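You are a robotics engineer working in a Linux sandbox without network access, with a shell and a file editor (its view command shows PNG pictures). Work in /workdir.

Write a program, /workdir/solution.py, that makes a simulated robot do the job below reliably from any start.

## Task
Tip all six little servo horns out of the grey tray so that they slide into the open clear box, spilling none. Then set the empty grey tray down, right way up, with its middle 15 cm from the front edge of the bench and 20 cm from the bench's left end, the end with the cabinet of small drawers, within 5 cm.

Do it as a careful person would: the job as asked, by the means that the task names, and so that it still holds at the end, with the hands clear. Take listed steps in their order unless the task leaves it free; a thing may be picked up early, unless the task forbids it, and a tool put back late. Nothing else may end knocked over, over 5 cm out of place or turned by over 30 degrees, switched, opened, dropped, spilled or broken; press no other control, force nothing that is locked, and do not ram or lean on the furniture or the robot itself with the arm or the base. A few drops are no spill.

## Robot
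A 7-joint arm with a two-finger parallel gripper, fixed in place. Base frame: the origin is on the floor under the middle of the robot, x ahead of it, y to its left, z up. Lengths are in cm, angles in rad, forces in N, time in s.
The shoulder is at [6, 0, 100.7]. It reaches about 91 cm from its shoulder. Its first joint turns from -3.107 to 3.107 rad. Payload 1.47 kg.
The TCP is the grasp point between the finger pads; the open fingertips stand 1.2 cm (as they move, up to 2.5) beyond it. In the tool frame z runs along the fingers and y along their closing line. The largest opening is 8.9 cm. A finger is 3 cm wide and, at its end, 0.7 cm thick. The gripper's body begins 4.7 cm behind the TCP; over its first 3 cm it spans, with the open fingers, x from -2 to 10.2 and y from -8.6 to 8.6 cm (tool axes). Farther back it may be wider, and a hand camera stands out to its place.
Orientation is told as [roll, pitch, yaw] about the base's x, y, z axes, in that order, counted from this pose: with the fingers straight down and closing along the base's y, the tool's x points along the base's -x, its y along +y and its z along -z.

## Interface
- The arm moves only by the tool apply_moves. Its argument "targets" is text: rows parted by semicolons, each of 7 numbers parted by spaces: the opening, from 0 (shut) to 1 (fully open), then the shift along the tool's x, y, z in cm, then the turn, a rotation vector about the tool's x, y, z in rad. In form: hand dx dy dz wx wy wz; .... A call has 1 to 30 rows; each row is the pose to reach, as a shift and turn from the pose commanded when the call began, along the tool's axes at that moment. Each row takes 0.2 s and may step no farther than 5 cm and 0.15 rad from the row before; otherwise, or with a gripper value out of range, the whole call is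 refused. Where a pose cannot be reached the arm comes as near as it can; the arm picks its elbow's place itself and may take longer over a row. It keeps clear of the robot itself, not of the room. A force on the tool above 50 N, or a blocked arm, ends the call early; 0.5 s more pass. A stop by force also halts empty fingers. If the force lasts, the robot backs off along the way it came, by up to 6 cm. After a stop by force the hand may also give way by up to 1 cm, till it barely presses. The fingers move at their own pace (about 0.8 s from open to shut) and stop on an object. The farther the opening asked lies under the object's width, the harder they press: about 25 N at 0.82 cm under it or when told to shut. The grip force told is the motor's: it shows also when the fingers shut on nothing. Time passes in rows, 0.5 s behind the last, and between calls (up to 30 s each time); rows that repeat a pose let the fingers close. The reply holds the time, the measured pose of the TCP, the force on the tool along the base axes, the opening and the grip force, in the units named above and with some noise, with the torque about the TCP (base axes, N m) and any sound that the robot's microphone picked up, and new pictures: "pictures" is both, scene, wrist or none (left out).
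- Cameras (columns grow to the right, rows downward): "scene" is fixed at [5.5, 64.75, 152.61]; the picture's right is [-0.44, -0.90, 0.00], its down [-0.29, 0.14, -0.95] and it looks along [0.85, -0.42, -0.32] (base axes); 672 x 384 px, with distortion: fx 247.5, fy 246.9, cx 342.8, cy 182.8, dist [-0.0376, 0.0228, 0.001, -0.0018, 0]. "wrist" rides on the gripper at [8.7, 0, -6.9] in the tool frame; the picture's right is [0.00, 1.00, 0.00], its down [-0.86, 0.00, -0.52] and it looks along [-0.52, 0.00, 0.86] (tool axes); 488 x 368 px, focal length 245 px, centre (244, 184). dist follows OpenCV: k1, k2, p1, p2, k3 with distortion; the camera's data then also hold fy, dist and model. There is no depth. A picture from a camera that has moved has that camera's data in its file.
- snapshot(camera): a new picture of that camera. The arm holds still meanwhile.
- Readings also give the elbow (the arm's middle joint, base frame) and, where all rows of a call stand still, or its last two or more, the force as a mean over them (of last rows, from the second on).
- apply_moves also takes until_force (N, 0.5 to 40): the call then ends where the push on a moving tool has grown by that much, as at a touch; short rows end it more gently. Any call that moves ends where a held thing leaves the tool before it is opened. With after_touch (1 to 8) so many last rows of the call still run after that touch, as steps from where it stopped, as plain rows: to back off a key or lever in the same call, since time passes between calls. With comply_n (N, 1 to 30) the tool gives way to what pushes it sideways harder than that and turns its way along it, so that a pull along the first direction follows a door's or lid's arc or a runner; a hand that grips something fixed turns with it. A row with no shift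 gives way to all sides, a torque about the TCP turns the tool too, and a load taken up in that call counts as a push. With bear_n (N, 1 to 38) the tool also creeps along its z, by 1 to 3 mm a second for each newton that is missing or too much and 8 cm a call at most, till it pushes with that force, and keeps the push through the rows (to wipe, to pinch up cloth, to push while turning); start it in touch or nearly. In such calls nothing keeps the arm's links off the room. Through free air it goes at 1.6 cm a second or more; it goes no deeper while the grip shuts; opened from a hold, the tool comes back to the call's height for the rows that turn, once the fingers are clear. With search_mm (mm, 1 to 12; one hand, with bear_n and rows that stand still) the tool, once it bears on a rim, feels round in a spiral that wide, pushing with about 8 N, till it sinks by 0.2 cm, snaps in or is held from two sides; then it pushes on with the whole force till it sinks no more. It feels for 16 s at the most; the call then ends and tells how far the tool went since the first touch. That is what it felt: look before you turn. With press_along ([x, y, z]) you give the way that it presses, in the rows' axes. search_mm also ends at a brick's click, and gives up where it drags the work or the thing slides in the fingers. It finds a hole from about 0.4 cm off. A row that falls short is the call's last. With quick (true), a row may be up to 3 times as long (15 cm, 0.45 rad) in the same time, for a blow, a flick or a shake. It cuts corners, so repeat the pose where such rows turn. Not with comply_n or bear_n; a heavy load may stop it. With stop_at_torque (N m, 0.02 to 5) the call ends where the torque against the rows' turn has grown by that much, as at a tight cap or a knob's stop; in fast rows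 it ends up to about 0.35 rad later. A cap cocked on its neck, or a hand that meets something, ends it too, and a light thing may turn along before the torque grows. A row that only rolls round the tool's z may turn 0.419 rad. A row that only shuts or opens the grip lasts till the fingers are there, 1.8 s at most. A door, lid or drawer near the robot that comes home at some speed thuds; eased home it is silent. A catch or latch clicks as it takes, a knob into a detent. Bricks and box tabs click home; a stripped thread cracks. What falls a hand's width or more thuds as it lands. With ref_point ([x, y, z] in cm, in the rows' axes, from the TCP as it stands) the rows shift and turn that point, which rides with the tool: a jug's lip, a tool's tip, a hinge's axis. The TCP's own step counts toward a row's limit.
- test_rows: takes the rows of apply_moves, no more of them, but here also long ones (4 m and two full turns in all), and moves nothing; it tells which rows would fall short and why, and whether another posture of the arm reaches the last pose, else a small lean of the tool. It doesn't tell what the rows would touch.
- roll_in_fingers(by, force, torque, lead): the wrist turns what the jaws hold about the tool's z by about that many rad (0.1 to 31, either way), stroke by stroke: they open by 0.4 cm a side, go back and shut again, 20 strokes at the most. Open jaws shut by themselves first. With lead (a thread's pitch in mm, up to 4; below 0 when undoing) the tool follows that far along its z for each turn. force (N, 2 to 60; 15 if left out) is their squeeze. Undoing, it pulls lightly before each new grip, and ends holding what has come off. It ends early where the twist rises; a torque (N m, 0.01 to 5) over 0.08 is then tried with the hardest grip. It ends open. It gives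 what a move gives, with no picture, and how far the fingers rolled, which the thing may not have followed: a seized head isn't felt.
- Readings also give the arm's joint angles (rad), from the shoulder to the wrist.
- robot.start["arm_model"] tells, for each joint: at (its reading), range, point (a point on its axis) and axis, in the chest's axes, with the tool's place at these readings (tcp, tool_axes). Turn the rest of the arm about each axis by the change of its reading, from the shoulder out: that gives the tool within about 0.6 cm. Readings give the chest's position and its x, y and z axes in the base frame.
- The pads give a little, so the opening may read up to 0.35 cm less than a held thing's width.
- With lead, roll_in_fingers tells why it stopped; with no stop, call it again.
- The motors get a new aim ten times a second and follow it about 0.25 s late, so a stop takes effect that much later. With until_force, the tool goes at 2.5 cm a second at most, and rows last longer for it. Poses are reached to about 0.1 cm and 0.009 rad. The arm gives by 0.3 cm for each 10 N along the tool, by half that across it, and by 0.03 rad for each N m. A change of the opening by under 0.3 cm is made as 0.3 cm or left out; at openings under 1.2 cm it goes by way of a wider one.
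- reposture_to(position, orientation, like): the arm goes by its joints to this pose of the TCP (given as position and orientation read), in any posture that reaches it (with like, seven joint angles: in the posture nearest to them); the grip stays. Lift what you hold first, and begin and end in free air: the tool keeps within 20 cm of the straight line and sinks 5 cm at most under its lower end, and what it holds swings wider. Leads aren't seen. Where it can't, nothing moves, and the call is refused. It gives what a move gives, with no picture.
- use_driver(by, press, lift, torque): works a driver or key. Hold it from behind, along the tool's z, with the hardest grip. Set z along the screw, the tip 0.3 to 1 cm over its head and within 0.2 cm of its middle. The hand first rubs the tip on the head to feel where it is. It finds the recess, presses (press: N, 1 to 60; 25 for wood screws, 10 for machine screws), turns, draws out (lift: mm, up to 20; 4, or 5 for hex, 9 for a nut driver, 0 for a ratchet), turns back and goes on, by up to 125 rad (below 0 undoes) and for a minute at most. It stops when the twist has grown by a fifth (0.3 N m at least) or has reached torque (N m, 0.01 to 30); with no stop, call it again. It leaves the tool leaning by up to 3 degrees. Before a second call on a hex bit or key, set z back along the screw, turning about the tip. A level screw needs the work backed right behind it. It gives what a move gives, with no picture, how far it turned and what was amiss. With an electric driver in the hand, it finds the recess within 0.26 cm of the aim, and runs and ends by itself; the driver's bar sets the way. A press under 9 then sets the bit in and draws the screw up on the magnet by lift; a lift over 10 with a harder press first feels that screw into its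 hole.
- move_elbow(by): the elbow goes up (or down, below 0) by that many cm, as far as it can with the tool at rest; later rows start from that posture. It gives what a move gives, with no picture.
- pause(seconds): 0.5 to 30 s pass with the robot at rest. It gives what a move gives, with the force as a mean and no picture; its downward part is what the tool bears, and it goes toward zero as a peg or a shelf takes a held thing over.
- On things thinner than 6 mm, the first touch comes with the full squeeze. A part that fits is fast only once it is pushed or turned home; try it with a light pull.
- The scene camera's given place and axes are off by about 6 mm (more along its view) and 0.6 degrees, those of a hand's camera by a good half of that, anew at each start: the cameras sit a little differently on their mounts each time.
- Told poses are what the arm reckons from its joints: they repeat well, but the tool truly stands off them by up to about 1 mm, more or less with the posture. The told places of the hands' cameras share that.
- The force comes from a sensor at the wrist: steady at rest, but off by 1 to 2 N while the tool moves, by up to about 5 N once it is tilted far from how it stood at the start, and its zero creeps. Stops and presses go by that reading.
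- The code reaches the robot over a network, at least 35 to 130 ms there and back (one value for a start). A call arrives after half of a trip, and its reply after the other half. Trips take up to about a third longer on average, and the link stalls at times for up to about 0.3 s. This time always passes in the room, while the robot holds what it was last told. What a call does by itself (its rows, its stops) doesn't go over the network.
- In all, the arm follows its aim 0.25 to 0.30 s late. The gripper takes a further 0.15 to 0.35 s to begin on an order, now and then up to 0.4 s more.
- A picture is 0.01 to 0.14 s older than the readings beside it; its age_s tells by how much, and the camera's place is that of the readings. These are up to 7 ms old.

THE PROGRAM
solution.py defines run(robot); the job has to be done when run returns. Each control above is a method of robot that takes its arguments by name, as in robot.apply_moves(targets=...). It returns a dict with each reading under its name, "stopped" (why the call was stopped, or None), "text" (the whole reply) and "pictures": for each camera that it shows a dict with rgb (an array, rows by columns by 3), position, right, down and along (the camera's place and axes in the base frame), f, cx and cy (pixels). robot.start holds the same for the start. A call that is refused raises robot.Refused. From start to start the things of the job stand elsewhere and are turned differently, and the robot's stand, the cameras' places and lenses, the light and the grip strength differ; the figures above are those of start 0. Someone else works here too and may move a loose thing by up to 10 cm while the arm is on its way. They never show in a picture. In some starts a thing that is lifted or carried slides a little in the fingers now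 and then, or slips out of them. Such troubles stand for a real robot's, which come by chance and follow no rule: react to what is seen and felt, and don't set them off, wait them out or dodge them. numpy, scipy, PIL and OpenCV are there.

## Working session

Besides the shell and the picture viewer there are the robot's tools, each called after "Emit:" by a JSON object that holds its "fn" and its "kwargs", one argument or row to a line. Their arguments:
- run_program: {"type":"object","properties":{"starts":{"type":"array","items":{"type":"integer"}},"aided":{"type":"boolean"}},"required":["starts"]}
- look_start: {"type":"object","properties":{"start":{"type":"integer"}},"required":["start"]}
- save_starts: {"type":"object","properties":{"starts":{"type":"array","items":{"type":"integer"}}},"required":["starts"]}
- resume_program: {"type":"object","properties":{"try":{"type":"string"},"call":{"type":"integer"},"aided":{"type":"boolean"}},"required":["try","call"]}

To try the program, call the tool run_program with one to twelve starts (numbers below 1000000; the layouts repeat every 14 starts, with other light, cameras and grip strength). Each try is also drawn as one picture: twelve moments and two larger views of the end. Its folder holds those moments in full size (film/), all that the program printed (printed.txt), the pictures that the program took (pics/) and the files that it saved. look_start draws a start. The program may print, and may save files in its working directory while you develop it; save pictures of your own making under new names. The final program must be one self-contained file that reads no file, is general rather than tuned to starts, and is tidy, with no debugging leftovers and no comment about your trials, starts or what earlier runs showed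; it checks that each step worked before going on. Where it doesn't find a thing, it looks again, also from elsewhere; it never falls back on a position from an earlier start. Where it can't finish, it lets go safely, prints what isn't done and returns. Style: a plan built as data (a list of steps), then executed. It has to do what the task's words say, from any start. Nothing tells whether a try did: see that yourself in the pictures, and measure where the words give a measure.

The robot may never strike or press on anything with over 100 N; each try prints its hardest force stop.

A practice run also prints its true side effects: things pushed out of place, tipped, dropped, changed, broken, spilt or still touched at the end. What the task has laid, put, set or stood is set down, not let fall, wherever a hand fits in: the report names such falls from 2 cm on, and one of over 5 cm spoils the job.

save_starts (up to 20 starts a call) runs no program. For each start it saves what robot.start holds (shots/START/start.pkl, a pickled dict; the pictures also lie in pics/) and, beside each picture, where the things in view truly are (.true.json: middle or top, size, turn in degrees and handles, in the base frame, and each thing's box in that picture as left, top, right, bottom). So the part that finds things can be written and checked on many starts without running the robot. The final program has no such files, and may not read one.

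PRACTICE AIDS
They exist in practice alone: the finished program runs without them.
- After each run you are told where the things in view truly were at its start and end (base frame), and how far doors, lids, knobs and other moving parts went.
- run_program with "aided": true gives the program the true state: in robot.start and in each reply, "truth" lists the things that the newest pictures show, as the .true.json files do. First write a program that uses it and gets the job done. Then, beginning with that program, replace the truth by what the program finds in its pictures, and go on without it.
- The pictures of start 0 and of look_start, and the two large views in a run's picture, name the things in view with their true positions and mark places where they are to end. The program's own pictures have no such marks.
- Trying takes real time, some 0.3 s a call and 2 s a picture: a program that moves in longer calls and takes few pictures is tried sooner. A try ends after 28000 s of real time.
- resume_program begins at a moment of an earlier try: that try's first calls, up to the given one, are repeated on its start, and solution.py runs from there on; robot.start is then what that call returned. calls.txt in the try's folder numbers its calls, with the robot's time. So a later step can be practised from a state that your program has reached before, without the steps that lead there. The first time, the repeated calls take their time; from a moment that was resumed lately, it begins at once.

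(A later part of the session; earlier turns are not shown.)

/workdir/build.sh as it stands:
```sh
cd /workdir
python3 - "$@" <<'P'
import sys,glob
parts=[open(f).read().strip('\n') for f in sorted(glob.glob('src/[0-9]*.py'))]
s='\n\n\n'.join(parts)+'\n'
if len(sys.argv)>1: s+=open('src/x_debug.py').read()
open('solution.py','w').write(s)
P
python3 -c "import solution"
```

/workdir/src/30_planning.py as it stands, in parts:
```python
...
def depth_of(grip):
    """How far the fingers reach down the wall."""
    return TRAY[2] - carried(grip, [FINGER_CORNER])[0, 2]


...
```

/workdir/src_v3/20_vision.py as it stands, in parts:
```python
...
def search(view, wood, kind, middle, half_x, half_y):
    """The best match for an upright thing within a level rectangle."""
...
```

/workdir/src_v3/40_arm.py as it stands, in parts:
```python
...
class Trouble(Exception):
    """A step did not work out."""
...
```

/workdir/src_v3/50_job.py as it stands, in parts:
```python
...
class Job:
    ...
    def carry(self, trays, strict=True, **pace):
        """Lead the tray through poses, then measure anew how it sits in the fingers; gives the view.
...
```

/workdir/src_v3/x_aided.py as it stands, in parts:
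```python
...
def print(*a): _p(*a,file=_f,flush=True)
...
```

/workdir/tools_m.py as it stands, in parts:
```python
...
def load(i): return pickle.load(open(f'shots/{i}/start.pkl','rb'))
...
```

```bash
cd /workdir && sed -n 760,1100p solution.py; cat src/x_debug.py; cat rep.py; cat verify.py
```

```text
    def settle_at(self, pose):
        """Go through free air to a pose, in a relaxed posture; False if it is out of reach."""
        joints = self.kinematics.relaxed(pose)
        if joints is None:
            return False
        angles = Rotation.from_matrix(pose[:3, :3] @ FINGERS_DOWN).as_euler("xyz")
        try:
            self.reading = self.robot.reposture_to(position=pose[:3, 3].tolist(), orientation=angles.tolist(),
                                                   like=joints.tolist())
        except self.robot.Refused:
            return False
        self.expect(pose, self.reading["stopped"])
        return True

    def view(self):
        return View(self.robot.snapshot(camera="wrist")["pictures"]["wrist"], self.tool, self.mount_error)

    def look_at(self, target, distance, yaw=0.0, slant=0.0):
        """A view that has the target clear of the fingers, or None; slant 0 is from straight above."""
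        for lean in slant + np.arange(0, 0.7, 0.15):
            rotation = turn(Z, yaw) @ turn(Y, -lean - SIGHT_LEAN) @ turn(Z, np.pi) @ FINGERS_DOWN
            camera = target - distance * turn(Z, yaw) @ turn(Y, -lean) @ -Z
            if self.settle_at(frame(rotation, camera - rotation @ CAMERA_PLACE)):
                return self.view()
        return None


# ---------------------------------------------------------------- the job

FIRM_DEPTH = 1.1   # with less of the wall between the fingers, the tray is put down and taken anew
SURVEY_SPOTS = [(60, 8), (68, -14), (52, 25), (72, 20), (54, -35), (45, 0)]       # x, y of the places looked at
CLOSE_LOOKS = [(0.0, 0.0), (0.7, 0.35), (-0.7, 0.35), (0.0, 0.55), (0.0, -0.2)]   # yaw, slant
CALIBRATION_LOOKS = [(1.1, 0.0), (0.0, 0.4), (-1.1, 0.0), (0.0, -0.25)]


def same_place(a, b, within):
    return (np.linalg.norm(a[:3, 3] - b[:3, 3]) < within
            and abs(wrapped(yaw_of(a) - yaw_of(b), np.pi)) < within / 7)


class Job:
    """The steps of the job, and what they have found out so far."""

    def __init__(self, robot):
        self.arm = Arm(robot)
        self.surveys = []
        self.wood = self.bench = self.site = None
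        self.resting = None                  # the pose in which the tray was last seen to stand
        self.horns = None                    # the spots in the tray at which horns were last seen
        self.first_grip = self.grip = None   # the tool in the tray's frame: as taken, and now
        self.calibrated = self.box_filled = self.spilt = self.set_in_place = False
        self.box_doubted = False             # a doubt about the box's place is raised only once for each place

    @property
    def tray(self):
        return self.resting if self.grip is None else self.arm.tool @ np.linalg.inv(self.grip)

    # Looking.

    def survey_view(self, index):
        """The view from high over one of the survey spots, taken when first asked for."""
        while len(self.surveys) <= index:
            spot = np.r_[SURVEY_SPOTS[len(self.surveys)], self.arm.kinematics.points[0, 2] - 20]
            view = self.arm.look_at(spot, 52)
            if view is None:
                raise Trouble("a place to look from is out of reach")
            self.surveys.append(view)
        return self.surveys[index]

    def find_bench(self):
        self.arm.set_opening(READY)
        self.surveys = []
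        for index in range(1, len(SURVEY_SPOTS)):
            views = [self.survey_view(index - 1), self.survey_view(index)]
            self.wood = wood_blueness(views[0])
            height, agreement = bench_height(views, self.wood)
            found = [bench_frame(view, self.wood, height) for view in self.surveys] if agreement > 0.4 else []
            self.bench = next((bench for bench in found if bench is not None), None)
            if self.bench is not None:
                return
        raise Trouble("its front left corner does not show")

    def find(self, kind):
        """Search the bench for a thing; gives its pose and a close view of it."""
        middle = carried(self.bench, [[20, -55, 0]])[0]
        for first in range(0, len(SURVEY_SPOTS), 2):
            sightings = [search(self.survey_view(first + i), self.wood, kind, middle, 21, 54) for i in (0, 1)]
            for sighting in sorted(sightings, key=lambda sighting: -sighting.score):
                found = sighting.score > 0.4 and self.find_near(kind, sighting.pose)
                if found:
                    return found
        raise Trouble(f"the {kind.name} is not seen standing on the bench")

    def find_near(self, kind, pose):
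        """Look closely from several sides, till a thing shows well where it was last seen."""
        for yaw, slant in CLOSE_LOOKS:
            view = self.arm.look_at(pose[:3, 3], 26 + kind.size[2], yaw, slant)
            sighting = view and search(view, self.wood, kind, pose[:3, 3], 12, 12)
            if sighting and sighting.score > SURE:
                if same_place(sighting.pose, pose, 3.0):
                    return sighting.pose, view
                pose = sighting.pose
        return None

    def calibrate_camera(self):
        """Views of the tray from several sides tell how the camera sits and how high the bench is."""
        tray, _ = self.find(TRAY_KIND)
        equations, places = [np.hstack([np.zeros((3, 3)), 0.1 * np.eye(3)])], [np.zeros(3)]
        for yaw, slant in CALIBRATION_LOOKS:
            view = self.arm.look_at(tray[:3, 3], 26, yaw, slant)
            sighting = view and refine(view, self.wood, TRAY_KIND, tray, free_height=True)
            if sighting and sighting.score > SURE:
                equations.append(np.hstack([np.eye(3), -view.tool[:3, :3]]))
                places.append(sighting.pose[:3, 3])
        if len(places) < 4:
            raise Trouble("the tray was lost from sight")
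        equations, places = np.vstack(equations), np.concatenate(places)
        solution = np.linalg.lstsq(equations, places, rcond=None)[0]
        if np.abs(equations @ solution - places).max() > 0.4:
            raise Trouble("the views of the tray disagree")
        self.bench[2, 3], self.arm.mount_error, self.calibrated = solution[2], solution[3:], True

    def find_things(self):
        box, box_view = self.find(BOX_KIND)
        self.resting, tray_view = self.find(TRAY_KIND)
        self.horns = horn_spots(tray_view, self.tray, TRAY_KIND)
        self.box_filled = len(horn_spots(box_view, box, BOX_KIND)) > 0
        self.set_in_place &= np.linalg.norm(self.tray[:3, 3] - goal_of(self.bench)) < 3.0
        if self.site is not None:
            self.box_doubted &= same_place(box, self.site.box, 0.7)
            self.spilt |= self.sees_spill(box_view, box)
        clutter = Clutter(self.surveys, self.wood, self.bench, [(self.tray, TRAY), (box, BOX)])
        self.site = Site(self.bench, clutter, box)

    def sees_spill(self, view, box):
        """Whether a horn shows beside the box, on a part of the bench that was bare before."""
        view.hide_thing(box, BOX, 0.1)
        view.hide_thing(self.tray, TRAY, 1.5)
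        points = level_grid(box[:3, 3], 16, 16, 0.1)
        bare = (on_bench(self.site, points)[..., 0] > 1) & (self.site.clutter.gap(points) > 3)
        return horn_mask(view, points, bare, white=0.12).any()

    def check_tray_at(self, expected):
        """The standing tray's pose as seen from where the hand is, if it hasn't been moved."""
        sighting = refine(self.arm.view(), self.wood, TRAY_KIND, expected, least=0.5)
        if sighting.score < 0.4 or not same_place(sighting.pose, expected, 1.0):
            raise Trouble("the tray is no longer where it was")
        return sighting.pose

    def check_box(self, view):
        """What shows of the box beside the held tray must lie where the box was measured."""
        view.hide_thing(self.tray, TRAY, 0.2)
        if not self.box_doubted and not shows_at(view, self.wood, BOX_KIND, self.site.box):
            self.box_doubted = True
            raise Trouble("the box does not show where it was")

    def check_result(self):
        self.surveys = []
        self.find_things()
        if len(self.horns) or not self.set_in_place:
            raise Trouble("the tray does not stand empty in its place")

    # Handling.

    def carry(self, trays, strict=True, **pace):
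        """Lead the tray through poses, then measure anew how it sits in the fingers; gives the view.

        Unless strict, only the loss of the tray is a trouble.
        """
        self.arm.drive(np.asarray(trays) @ self.grip, **pace)
        view = self.arm.view()
        sighting = find_in_hand(view, self.first_grip)
        if self.arm.pinching and sighting.score > 0.5:
            self.grip = np.linalg.inv(sighting.pose) @ view.tool
        elif strict or not self.arm.pinching:
            raise Trouble("the tray is not seen in the fingers")
        if strict and depth_of(self.grip) < FIRM_DEPTH and self.tray[2, 2] > np.cos(40 * DEGREE):
            raise Trouble("the tray has slid in the fingers")
        return view

    def pick_up(self):
        arm = self.arm
        onward = plan_pour if len(self.horns) else plan_to_goal
        pickup = plan_pickup(arm.kinematics, self.tray, self.horns, self.site, onward)
        if pickup is None or not arm.settle_at(shifted(pickup.tray @ pickup.grip, HOVER * Z)):
            raise Trouble("no grip on the tray is within reach")
        tray = self.check_tray_at(pickup.tray)
        arm.drive([shifted(tray @ pickup.grip, 2.7 * Z)], step=2.0)
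        tray = self.check_tray_at(tray)
        arm.drive([shifted(tray @ pickup.grip, 2.5 * Z)])
        if not arm.feel_down(1.7, step=0.3, force=3.0):
            arm.feel_down(1.4, step=0.08, force=2.0)
        if not FIRM_DEPTH + 0.2 < depth_of(np.linalg.inv(tray) @ arm.tool) < TRAY[2] + 0.1:
            raise Trouble("the finger did not come down to the tray's floor")
        arm.drive([shifted(arm.tool, 0.08 * Z)])
        self.first_grip = self.grip = np.linalg.inv(tray) @ arm.tool
        self.set_in_place = False
        arm.set_opening(0)
        if not arm.pinching or arm.reading["width"] > 1.5 * TRAY_WALL:
            arm.set_opening(READY)
            raise Trouble("the fingers did not shut on the bare wall")
        self.carry(lift_path(tray, self.site), step=0.7)

    def situation(self):
        """What the planners need to know while the tray is held."""
        return self.arm.kinematics, self.arm.joints, self.grip, self.tray, self.site

    def pour(self):
        cost, (bring, rise, reach, gather, aim, empty) = plan_pour(*self.situation())
        if cost >= UNFIT:
            raise Trouble("no pour is within reach with this grip")
        self.carry(bring)
        self.carry(rise)
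        self.check_box(self.carry(reach))
        for leg in (*np.split(gather, 2), *np.split(aim, 2), empty):
            self.carry(leg)
        view = self.carry(np.concatenate([empty[-2::-2], aim[::-2], gather[-1:]]), swing=0.14)
        self.horns = horn_spots(view, self.tray, TRAY_KIND)
        if len(self.horns):
            raise Trouble("horns are left in the tray")

    def put_in_place(self):
        cost, (rise, clear, arrive) = plan_to_goal(*self.situation())
        if cost >= UNFIT:
            raise Trouble("the tray's place is out of reach with this grip")
        self.carry(np.concatenate([rise, clear]))
        self.carry(arrive, strict=False)
        self.set_down()
        self.set_in_place = True

    def put_aside(self):
        if not free_below(*self.situation()):
            _, (rise, clear, arrive) = plan_to_free_place(*self.situation())
            self.carry(np.concatenate([rise, clear]), strict=False)
            self.carry(arrive, strict=False)
        self.set_down()

    def set_down(self):
        """Lower the tray till the bench takes it, and let go."""
        arm, top = self.arm, self.bench[2, 3]
        x, y, z = self.tray[:3, 3]
        self.carry([standing(x, y, min(z, top + 1.3), yaw_of(self.tray))], strict=False)
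        if not arm.feel_down(self.finger_height(), step=0.1, force=3.0):
            raise Trouble("the tray did not touch the bench")
        if self.tray[2, 3] > top + 0.9:
            raise Trouble("the tray met something above the bench")
        self.let_go()

    def finger_height(self):
        return carried(self.arm.tool, [FINGER_CORNER])[0, 2] - self.bench[2, 3]

    def let_go(self):
        self.arm.set_opening(READY)
        self.first_grip = self.grip = None
        if self.bench is not None:
            self.arm.drive([shifted(self.arm.tool, np.clip(24 - self.finger_height(), 0, 12) * Z)], step=2.0)

    def make_safe(self):
        """After a trouble: stand the tray on the bench if it is still held, and take the hand away."""
        self.surveys = []
        for _ in range(2):
            if self.arm.pinching and attempt("put the tray aside", self.put_aside):
                return
        if self.arm.pinching:
            self.arm.feel_down(self.finger_height(), step=0.2, force=4.0)
        self.let_go()

    def shortcomings(self):
        """What is not done, as far as the last pictures tell."""
        faults = {"the tray has not been emptied": self.horns is None or len(self.horns) > 0,
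                  "no horns are seen in the box": not self.box_filled,
                  "a horn lies spilt beside the box": self.spilt,
                  "the tray has not been set down in its place": not self.set_in_place}
        return [fault for fault, holds in faults.items() if holds]


def attempt(title, action, *arguments):
    """Do one thing; if it doesn't work out, say why and give False."""
    try:
        action(*arguments)
    except Trouble as trouble:
        print(f"Could not {title}: {trouble}.")
        return False
    return True


Step = namedtuple("Step", "title action needed")
PLAN = [
    Step("find the bench", Job.find_bench, lambda job: job.bench is None),
    Step("calibrate the hand's camera", Job.calibrate_camera, lambda job: not job.calibrated),
    Step("find the box and the tray", Job.find_things, lambda job: True),
    Step("pick up the tray", Job.pick_up, lambda job: len(job.horns) or not job.set_in_place),
    Step("tip the horns into the box", Job.pour, lambda job: len(job.horns)),
    Step("set the tray down in its place", Job.put_in_place, lambda job: job.grip is not None),
    Step("confirm the result", Job.check_result, lambda job: True),
]
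ROUNDS = 12   # after a trouble the plan begins again, leaving out the steps that are no longer needed


def run(robot):
    job = Job(robot)
    for _ in range(ROUNDS):
        if all(attempt(step.title, step.action, job) for step in PLAN if step.needed(job)):
            break
        attempt("take the hand away", job.make_safe)
    faults = job.shortcomings()
    print(f"Not done: {'; '.join(faults)}." if faults
          else "Done: the tray stands empty in its place; horns show in the box and none beside it.")


# ---- development only
import pickle as _pk, traceback as _tb
_LOG=[]; _f=open('log.txt','w'); _TAG=['']; _JOB=[None]
def _say(*a): print(*a,file=_f,flush=True)
np.set_printoptions(precision=2,suppress=True,linewidth=170)
_view=Arm.view
def _v(self):
    snap=self.robot.snapshot(camera="wrist"); v=View(snap['pictures']['wrist'],self.tool,self.mount_error); r={**self.reading,**snap}; self.truth=snap.get('truth',[])
    if not _LOG: _say('snapshot keys',list(snap))
    import sys
    fr=sys._getframe(1); names=[]
    while fr and len(names)<4:
        if not fr.f_code.co_name.startswith(('_','<')): names.append(fr.f_code.co_name)
        fr=fr.f_back
    j=_JOB[0]
    _LOG.append(dict(tag='<'.join(names),pic=r['pictures']['wrist'],truth=r.get('truth',[]),tool=self.tool,mount=self.mount_error.copy(),
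        reading={a:b for a,b in r.items() if a not in('pictures','truth')},wood=j.wood,first_grip=j.first_grip,box=j.site.box if j.site else None,bench=None if j.bench is None else j.bench.copy()))
    return v
Arm.view=_v
def _tr(name):
    t=[t for t in getattr(_JOB[0].arm,'truth',[]) if t['name']==name]
    return t[0] if t else None
def _wrap(name,after):
    f=getattr(Job,name)
    def _g(self,*a,**k):
        _JOB[0]=self
        try: r=f(self,*a,**k)
        except Trouble as e:
            if name=='carry' and 'slid' in str(e): _say(len(_LOG),name,'t',self.arm.reading['time_s'],_grip(self,None))
            _say(len(_LOG),name,'TROUBLE',e,'t',self.arm.reading['time_s'],'tcp',self.arm.tool[:3,3],'q',self.arm.joints); raise
        s=after(self,r)
        if s: _say(len(_LOG),name,'t',self.arm.reading['time_s'],s)
        return r
    setattr(Job,name,_g)
def _grip(j,r):
    t=_tr('horn tray'); c=carried(j.grip,[FINGER_CORNER])[0]
    s=f"corner {c} lean {np.arctan2(j.grip[0,2],-j.grip[2,2])/DEGREE:.0f} tilt {np.arccos(j.tray[2,2])/DEGREE:.0f} z {j.tray[2,3]:.1f} w {j.arm.reading['width']}"
    if t: s+=f" err {carried(j.tray,[[0,0,1.1]])[0]-t['centre']}"
    return s
def _find(j,r):
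    return None if r is None else f"{r[0][:3,3]} {yaw_of(r[0])/DEGREE:.1f}"
_wrap('carry',_grip); _wrap('find_near',_find)
_wrap('find_bench',lambda j,r:f"bench {j.bench[:3,3]} {yaw_of(j.bench):.3f}")
_wrap('calibrate_camera',lambda j,r:f"z {j.bench[2,3]:.2f} mount {j.arm.mount_error}")
_wrap('find_things',lambda j,r:f"horns {len(j.horns)} box {j.box_filled} spilt {j.spilt}")
for _n in ('pick_up','set_down','put_in_place','put_aside','check_result','make_safe','check_box'): _wrap(_n,lambda j,r:'ok')
_wrap('pour',lambda j,r:f"left {len(j.horns)}")
PLAN=[s._replace(action=getattr(Job,s.action.__name__)) for s in PLAN]
_pp=plan_pickup
def plan_pickup(*a):
    r=_pp(*a); _say('   pickup',None if r is None else (round(float(r.cost),2),round(yaw_of(r.tray)/DEGREE),carried(r.grip,[FINGER_CORNER])[0],round(np.arctan2(r.grip[0,2],-r.grip[2,2])/DEGREE))); return r
_run=run
def run(robot):
    try: _run(robot)
    finally: _pk.dump(_LOG,open('out.pkl','wb'))
import sys,glob,re,pickle,numpy as np
for r in sorted(glob.glob(sys.argv[1]),key=lambda r:int(r.split('start')[-1])):
    T=open(r+'/log.txt').read().split('\n'); out=[]; last=None
    for t in T:
        m=re.search(r'carry t ([\d.]+) corner \[\s*(\S+)\s+(\S+)\s+(\S+?)\s*\] lean (\S+) tilt (\S+)',t)
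        if m:
            c=np.array([float(m[2]),float(m[4])])
            if last is not None and (np.linalg.norm(c-last[0])>0.25 or abs(int(m[5])-last[1])>2): out.append(f"[t{float(m[1]):.0f} tilt{m[6]} x{c[0]:.1f} d{2.2-c[1]:.1f} l{m[5]}]")
            last=(c,int(m[5]))
        elif 'pickup' in t: last=None; out.append('PICK')
        elif 'TROUBLE' in t and (not out or t.split('TROUBLE')[1][:30] not in out[-1]): out.append(t.split()[0]+':'+t.split()[1]+t.split('TROUBLE')[1][:44]+' t'+t.split(' t ')[-1].split()[0])
        elif ' pour t' in t: out.append('poured'+t.split('left')[1])
    print(r.split('/')[-1],' '.join(out))
import pickle,sys,glob,numpy as np
import solution as S
for r in sorted(sum([glob.glob(a) for a in sys.argv[1:]],[])):
    L=pickle.load(open(r+'/out.pkl','rb')); H={}; box=None
    k=max([i for i,l in enumerate(L) if 'pour' in l['tag']],default=None)
    if k is None: continue
    best=[]
    for l in L[k:]:
        b=[t for t in l['truth'] if t['name']=='spares box']; h=[t['centre'] for t in l['truth'] if 'servo horn' in t['name']]
        if b and len(h)>=len(best): best=h; box=b[0]
    P=S.carried(np.linalg.inv(S.standing(*box['centre'][:2],80,np.radians(box['yaw']))),best) if best else np.zeros((0,3))
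    print(r[5:],len(P),int((np.abs(P[:,:2])<[7.5,4]).all(1).sum()),end=' | ')
```

```bash
cd /workdir && ls runs | tr '\n' ' '; echo; python3 rep.py 'runs/016_*'; python3 rep.py 'runs/013_*'
```

```text
002_start0 003_start0 004_start1 004_start10 004_start11 004_start12 004_start2 004_start3 004_start4 004_start5 004_start6 004_start7 004_start8 004_start9 005_start0 006_start0 007_start1 007_start10 007_start11 007_start12 007_start2 007_start3 007_start4 007_start5 007_start6 007_start7 007_start8 007_start9 008_start12 008_start13 008_start14 008_start15 008_start16 008_start17 008_start18 008_start19 008_start20 008_start21 008_start22 008_start7 009_start11 009_start14 009_start18 009_start22 009_start23 009_start24 009_start25 009_start26 009_start27 009_start28 009_start29 009_start4 010_start30 010_start31 010_start32 010_start33 010_start34 010_start35 011_start36 011_start37 011_start38 012_start37 012_start39 013_start40 013_start41 013_start42 013_start43 013_start44 013_start45 013_start46 013_start47 013_start48 013_start49 013_start50 013_start51 014_start41 015_start41 016_start40 016_start41 016_start56 016_start57 016_start58 016_start59 016_start60 016_start61 016_start62 016_start63 016_start64 016_start67 
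016_start40 PICK [t70 tilt120 x0.1 d1.9 l34] [t75 tilt49 x-0.2 d1.8 l32] poured 0 [t81 tilt0 x-0.4 d1.1 l32]
016_start41 PICK 12:carry the tray has slid in the fingers t 42.8 tcp t42.8 PICK 20:carry the tray has slid in the fingers t 76.2 tcp t76.2 PICK 28:carry the tray has slid in the fingers t 109.8 tc t109.8 PICK [t164 tilt49 x-0.3 d1.4 l54] poured 0 46:carry stopped in row 7: the held thing left the t t170.8 PICK 53:carry the tray has slid in the fingers t 200.8 tc t200.8 54:carry the tray is not seen in the fingers t 201.9 t201.9 PICK
016_start56 PICK poured 0
016_start57 PICK poured 0
016_start58 PICK [t46 tilt2 x0.5 d1.2 l43] 14:carry the tray is not seen in the fingers t 47.1  t47.1 14:carry stopped in row 1: the held thing left the t t48.5 PICK 21:carry the tray has slid in the fingers t 77.4 tcp t77.4 PICK [t114 tilt0 x0.0 d1.3 l45] [t135 tilt48 x-0.8 d1.7 l41] poured 0 [t140 tilt18 x-1.2 d1.2 l40]
016_start59 PICK poured 0
016_start60 PICK [t57 tilt65 x0.1 d1.5 l43] poured 0 22:carry stopped in row 7: the held thing left the t t74.5 PICK 28:pick_up the tray is no longer where it was t 94.7 t t94.7 PICK [t132 tilt1 x-0.0 d0.7 l46]
016_start61 PICK [t68 tilt51 x0.5 d1.7 l46] poured 0
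016_start62 PICK poured 0
016_start63 PICK poured 0
016_start64 PICK 15:check_box the box does not show where it was t 48.0 t t48.0 PICK 25:carry the tray has slid in the fingers t 89.5 tcp t89.5 PICK poured 0 42:carry stopped in row 15: the held thing left the  t148.4 PICK
016_start67 PICK [t68 tilt50 x-0.3 d1.4 l35] poured 0
013_start40 PICK 12:carry the tray has slid in the fingers t 46.7 tcp t46.7 12:carry stopped in row 5: the held thing left the t t48.8 PICK [t89 tilt28 x1.1 d1.4 l40] [t91 tilt46 x0.8 d0.9 l35] [t105 tilt48 x0.4 d1.0 l33] poured 0 28:carry the tray has slid in the fingers t 109.3 tc t109.3 [t116 tilt2 x0.3 d0.2 l31] 31:make_safe the arm fell short of its aim t 128.7 tcp [ t128.7 PICK 37:pick_up the tray is no longer where it was t 146.9  t146.9 PICK
013_start41 PICK [t44 tilt0 x0.3 d-0.0 l45] 13:carry the tray has slid in the fingers t 44.0 tcp t44.0 [t48 tilt3 x0.5 d0.7 l43] PICK 24:carry stopped in row 19: the held thing left the  t95.5 36:find_things the grey tray is not seen standing on the b t128.5
013_start42 PICK poured 0
013_start43 PICK poured 0
013_start44 PICK poured 0
013_start45 PICK poured 0
013_start46 PICK poured 0
013_start47 PICK 12:carry the tray has slid in the fingers t 41.0 tcp t41.0 PICK [t102 tilt119 x-0.2 d1.5 l33] poured 0 31:carry stopped in row 6: the held thing left the t t112.2 PICK
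013_start48 PICK poured 0
013_start49 PICK poured 0
013_start50 PICK [t63 tilt120 x-0.3 d1.8 l33] [t68 tilt49 x-0.5 d1.6 l32] poured 0
013_start51 PICK poured 0
```

```bash
cd /workdir && cat runs/016_start58/log.txt | head -60
```

```text
snapshot keys ['stopped', 'text', 'taken', 'truth', 'pictures']
2 find_bench t 7.8 bench [56.09 35.15 79.68] -0.011
3 find_near t 11.5 [67.55  2.26 79.68] 1.5
7 calibrate_camera t 21.8 z 79.84 mount [-0.43  0.18  0.27]
8 find_near t 24.2 [ 70.66 -15.43  79.84] 118.7
9 find_near t 25.9 [67.2   2.09 79.84] 1.5
9 find_things t 25.9 horns 708 box False spilt False
   pickup (9.85, 2, array([0.5, 4.8, 0.5]), 45)
12 carry t 41.5 corner [0.52 4.82 0.55] lean 45 tilt 0 z 81.4 w 0.29 err [-0.05 -0.01 -0.07]
12 pick_up t 41.5 ok
13 carry t 45.6 corner [0.46 4.79 1.03] lean 43 tilt 2 z 82.3 w 0.29 err [-0.01 -0.03 -0.07]
14 carry TROUBLE the tray is not seen in the fingers t 47.1 tcp [68.41  6.05 92.31] q [ 0.88  0.39 -0.81  2.17 -0.13 -0.02  0.54]
14 pour TROUBLE the tray is not seen in the fingers t 47.1 tcp [68.41  6.05 92.31] q [ 0.88  0.39 -0.81  2.17 -0.13 -0.02  0.54]
14 carry TROUBLE stopped in row 1: the held thing left the tool; the commanded pose is now the measured one t 48.5 tcp [68.43  6.01 90.49] q [ 0.83  0.42 -0.75  2.18 -0.12 -0.07  0.54]
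14 set_down TROUBLE stopped in row 1: the held thing left the tool; the commanded pose is now the measured one t 48.5 tcp [68.43  6.01 90.49] q [ 0.83  0.42 -0.75  2.18 -0.12 -0.07  0.54]
14 put_aside TROUBLE stopped in row 1: the held thing left the tool; the commanded pose is now the measured one t 48.5 tcp [68.43  6.01 90.49] q [ 0.83  0.42 -0.75  2.18 -0.12 -0.07  0.54]
14 make_safe t 51.9 ok
17 find_near t 59.2 [ 70.66 -15.45  79.84] 118.8
18 find_near t 61.1 [68.36  4.88 79.84] -1.0
18 find_things t 61.1 horns 263 box False spilt True
   pickup (9.77, -1, array([0. , 4.8, 0.5]), 45)
21 carry t 77.4 corner [-0.09  4.78  2.  ] lean 45 tilt 0 z 80.0 w 0.29 err [-0.01 -0.   -0.09]
21 carry TROUBLE the tray has slid in the fingers t 77.4 tcp [67.6   9.8  84.84] q [ 0.79  0.58 -0.76  2.17 -0.6  -0.32  0.94]
21 pick_up TROUBLE the tray has slid in the fingers t 77.4 tcp [67.6   9.8  84.84] q [ 0.79  0.58 -0.76  2.17 -0.6  -0.32  0.94]
22 carry t 78.6 corner [-0.03  4.76  1.85] lean 46 tilt 0 z 80.1 w 0.29 err [-0.07  0.08 -0.  ]
22 set_down t 84.0 ok
22 put_aside t 84.0 ok
22 make_safe t 84.0 ok
25 find_near t 90.3 [ 70.69 -15.44  79.84] 118.8
26 find_near t 93.0 [68.33  4.89 79.84] -0.7
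26 find_things t 93.0 horns 258 box False spilt True
   pickup (9.77, -1, array([0. , 4.8, 0.5]), 45)
29 carry t 109.7 corner [0.03 4.8  0.53] lean 45 tilt 0 z 81.5 w 0.29 err [-0.02  0.04 -0.01]
29 pick_up t 109.7 ok
30 carry t 113.0 corner [-0.03  4.8   0.56] lean 45 tilt 0 z 82.8 w 0.29 err [-0.01  0.01  0.  ]
31 carry t 114.3 corner [0.   4.7  0.86] lean 45 tilt 0 z 88.1 w 0.32 err [0.08 0.03 0.03]
32 carry t 116.9 corner [-0.04  4.73  0.93] lean 44 tilt 10 z 89.8 w 0.29 err [ 0.08 -0.01 -0.04]
32 check_box t 116.9 ok
33 carry t 119.4 corner [-0.07  4.73  0.9 ] lean 45 tilt 31 z 92.6 w 0.29 err [ 0.1  -0.05 -0.03]
34 carry t 121.8 corner [-0.06  4.73  0.83] lean 45 tilt 50 z 94.7 w 0.29 err [ 0.07 -0.17 -0.03]
35 carry t 123.7 corner [-0.1   4.77  0.9 ] lean 45 tilt 67 z 95.3 w 0.29 err [ 0.07 -0.17 -0.08]
36 carry t 125.6 corner [-0.1   4.74  0.97] lean 45 tilt 85 z 95.7 w 0.29 err [ 0.14 -0.13 -0.05]
37 carry t 130.1 corner [-0.09  4.81  1.  ] lean 44 tilt 121 z 95.1 w 0.29 err [ 0.07 -0.06 -0.07]
38 carry t 135.2 corner [-0.78  4.77  0.55] lean 41 tilt 48 z 94.6 w 0.29 err [ 0.13 -0.06  0.01]
38 pour t 135.2 left 0
39 carry t 139.5 corner [-1.19  4.7   1.02] lean 40 tilt 18 z 90.7 w 0.29 err [ 0.13 -0.03 -0.07]
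40 carry t 142.1 corner [-1.19  4.74  1.07] lean 40 tilt 0 z 82.8 w 0.29 err [ 0.17 -0.02  0.01]
41 carry t 143.5 corner [-1.12  4.67  0.98] lean 41 tilt 0 z 81.2 w 0.29 err [ 0.2  -0.01 -0.01]
41 set_down t 150.8 ok
41 put_in_place t 150.8 ok
44 find_near t 158.2 [ 70.66 -15.46  79.84] 118.8
45 find_near t 161.1 [70.81 14.88 79.84] 119.8
45 find_things t 161.1 horns 0 box True spilt True
45 check_result t 161.1 ok
```

```bash
cd /workdir && cp -r src src_v4 && python3 - <<'P'
p='src/50_job.py'; s=open(p).read()
s=s.replace('''FIRM_DEPTH = 1.1   # with less of the wall between the fingers, the tray is put down and taken anew
''','''FIRM_DEPTH = 1.1    # with less of the wall between the fingers, the tray is put down and taken anew
SLIDE_LIMIT = 0.3   # so is a full tray that has sunk by this much in the fingers before it is over the box
''')
s=s.replace('''        self.carry(bring)
        self.carry(rise)
''','''        for leg in (bring, rise):
            self.carry(leg)
            if depth_of(self.first_grip) - depth_of(self.grip) > SLIDE_LIMIT:
                raise Trouble("the full tray has slid in the fingers")
''')
s=s.replace("ROUNDS = 12 ","ROUNDS = 20 ")
open(p,'w').write(s)
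P
bash build.sh dbg && python3 - <<'P'
# how much does the measured depth differ from the as-taken depth in undisturbed carries?
import glob,re,numpy as np
d=[]
for r in glob.glob('/workdir/runs/01[036]_*'):
    T=open(r+'/log.txt').read().split('\n')
    for i,t in enumerate(T):
        if 'pickup (' in t:
            v=[]
            for u in T[i+1:i+6]:
                m=re.search(r'carry t ([\d.]+) corner \[\s*(\S+)\s+(\S+)\s+(\S+?)\s*\] lean (\S+) tilt (\S+)',u)
                if m: v.append(float(m[4]))
                if 'TROUBLE' in u: break
            d.append(v[:3])
print(sorted(round(max(v),2) for v in d if v))
P
```

```text
[0.25, 0.27, 0.29, 0.29, 0.32, 0.33, 0.34, 0.35, 0.36, 0.4, 0.41, 0.41, 0.42, 0.42, 0.43, 0.43, 0.44, 0.45, 0.45, 0.45, 0.46, 0.5, 0.53, 0.55, 0.55, 0.55, 0.56, 0.56, 0.59, 0.6, 0.63, 0.63, 0.66, 0.68, 0.68, 0.72, 0.86, 1.03, 1.18, 1.8, 1.81, 1.82, 1.83, 1.87, 1.93, 1.94, 2.0, 2.23, 2.64]
```

```bash
cd /workdir && cat > t_depth.py <<'P'
import glob,re,pickle,numpy as np,solution as S
out=[]
for r in sorted(glob.glob('/workdir/runs/00[89]_*')+glob.glob('/workdir/runs/01[0-9]_*')):
    try: L=pickle.load(open(r+'/out.pkl','rb'))
    except Exception: continue
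    T=open(r+'/log.txt').read().split('\n')
    for i,t in enumerate(T):
        if 'pickup (' in t:
            v=[]
            for u in T[i+1:i+5]:
                m=re.search(r'^(\d+) carry t ([\d.]+) corner \[\s*(\S+)\s+(\S+)\s+(\S+?)\s*\] lean (\S+) tilt (\S+)',u)
                if m:
                    fg=L[int(m[1])-1]['first_grip']; d0=S.depth_of(fg)
                    v.append(round(d0-(2.2-float(m[5])),2))
                if 'TROUBLE' in u: break
            if v: out.append((round(d0,2),v[:3]))
print(np.percentile([o[0] for o in out],[0,5,50,95,100]))
print(sorted(max(o[1]) for o in out))
print(sorted(min(o[1]) for o in out)[:10])
P
python3 t_depth.py | sed 's/np.float64(//g; s/)//g'
```

```text
[1.48 1.52 1.64 1.84 1.91]
[-0.26, -0.25, -0.25, -0.22, -0.2, -0.19, -0.18, -0.18, -0.17, -0.16, -0.15, -0.13, -0.13, -0.13, -0.13, -0.12, -0.12, -0.12, -0.12, -0.1, -0.09, -0.08, -0.08, -0.07, -0.07, -0.07, -0.07, -0.06, -0.06, -0.05, -0.04, -0.03, -0.03, -0.03, -0.02, -0.02, -0.02, -0.02, -0.01, -0.0, 0.01, 0.01, 0.01, 0.03, 0.03, 0.03, 0.03, 0.03, 0.04, 0.04, 0.05, 0.06, 0.13, 0.14, 0.18, 0.2, 0.24, 0.33, 0.34, 0.38, 0.4, 0.45, 0.49, 0.54, 1.24, 1.24, 1.25, 1.32, 1.35, 1.35, 1.36, 1.36, 1.43, 1.52, 2.14]
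[-0.3, -0.3, -0.26, -0.26, -0.26, -0.23, -0.23, -0.23, -0.22, -0.21]
```

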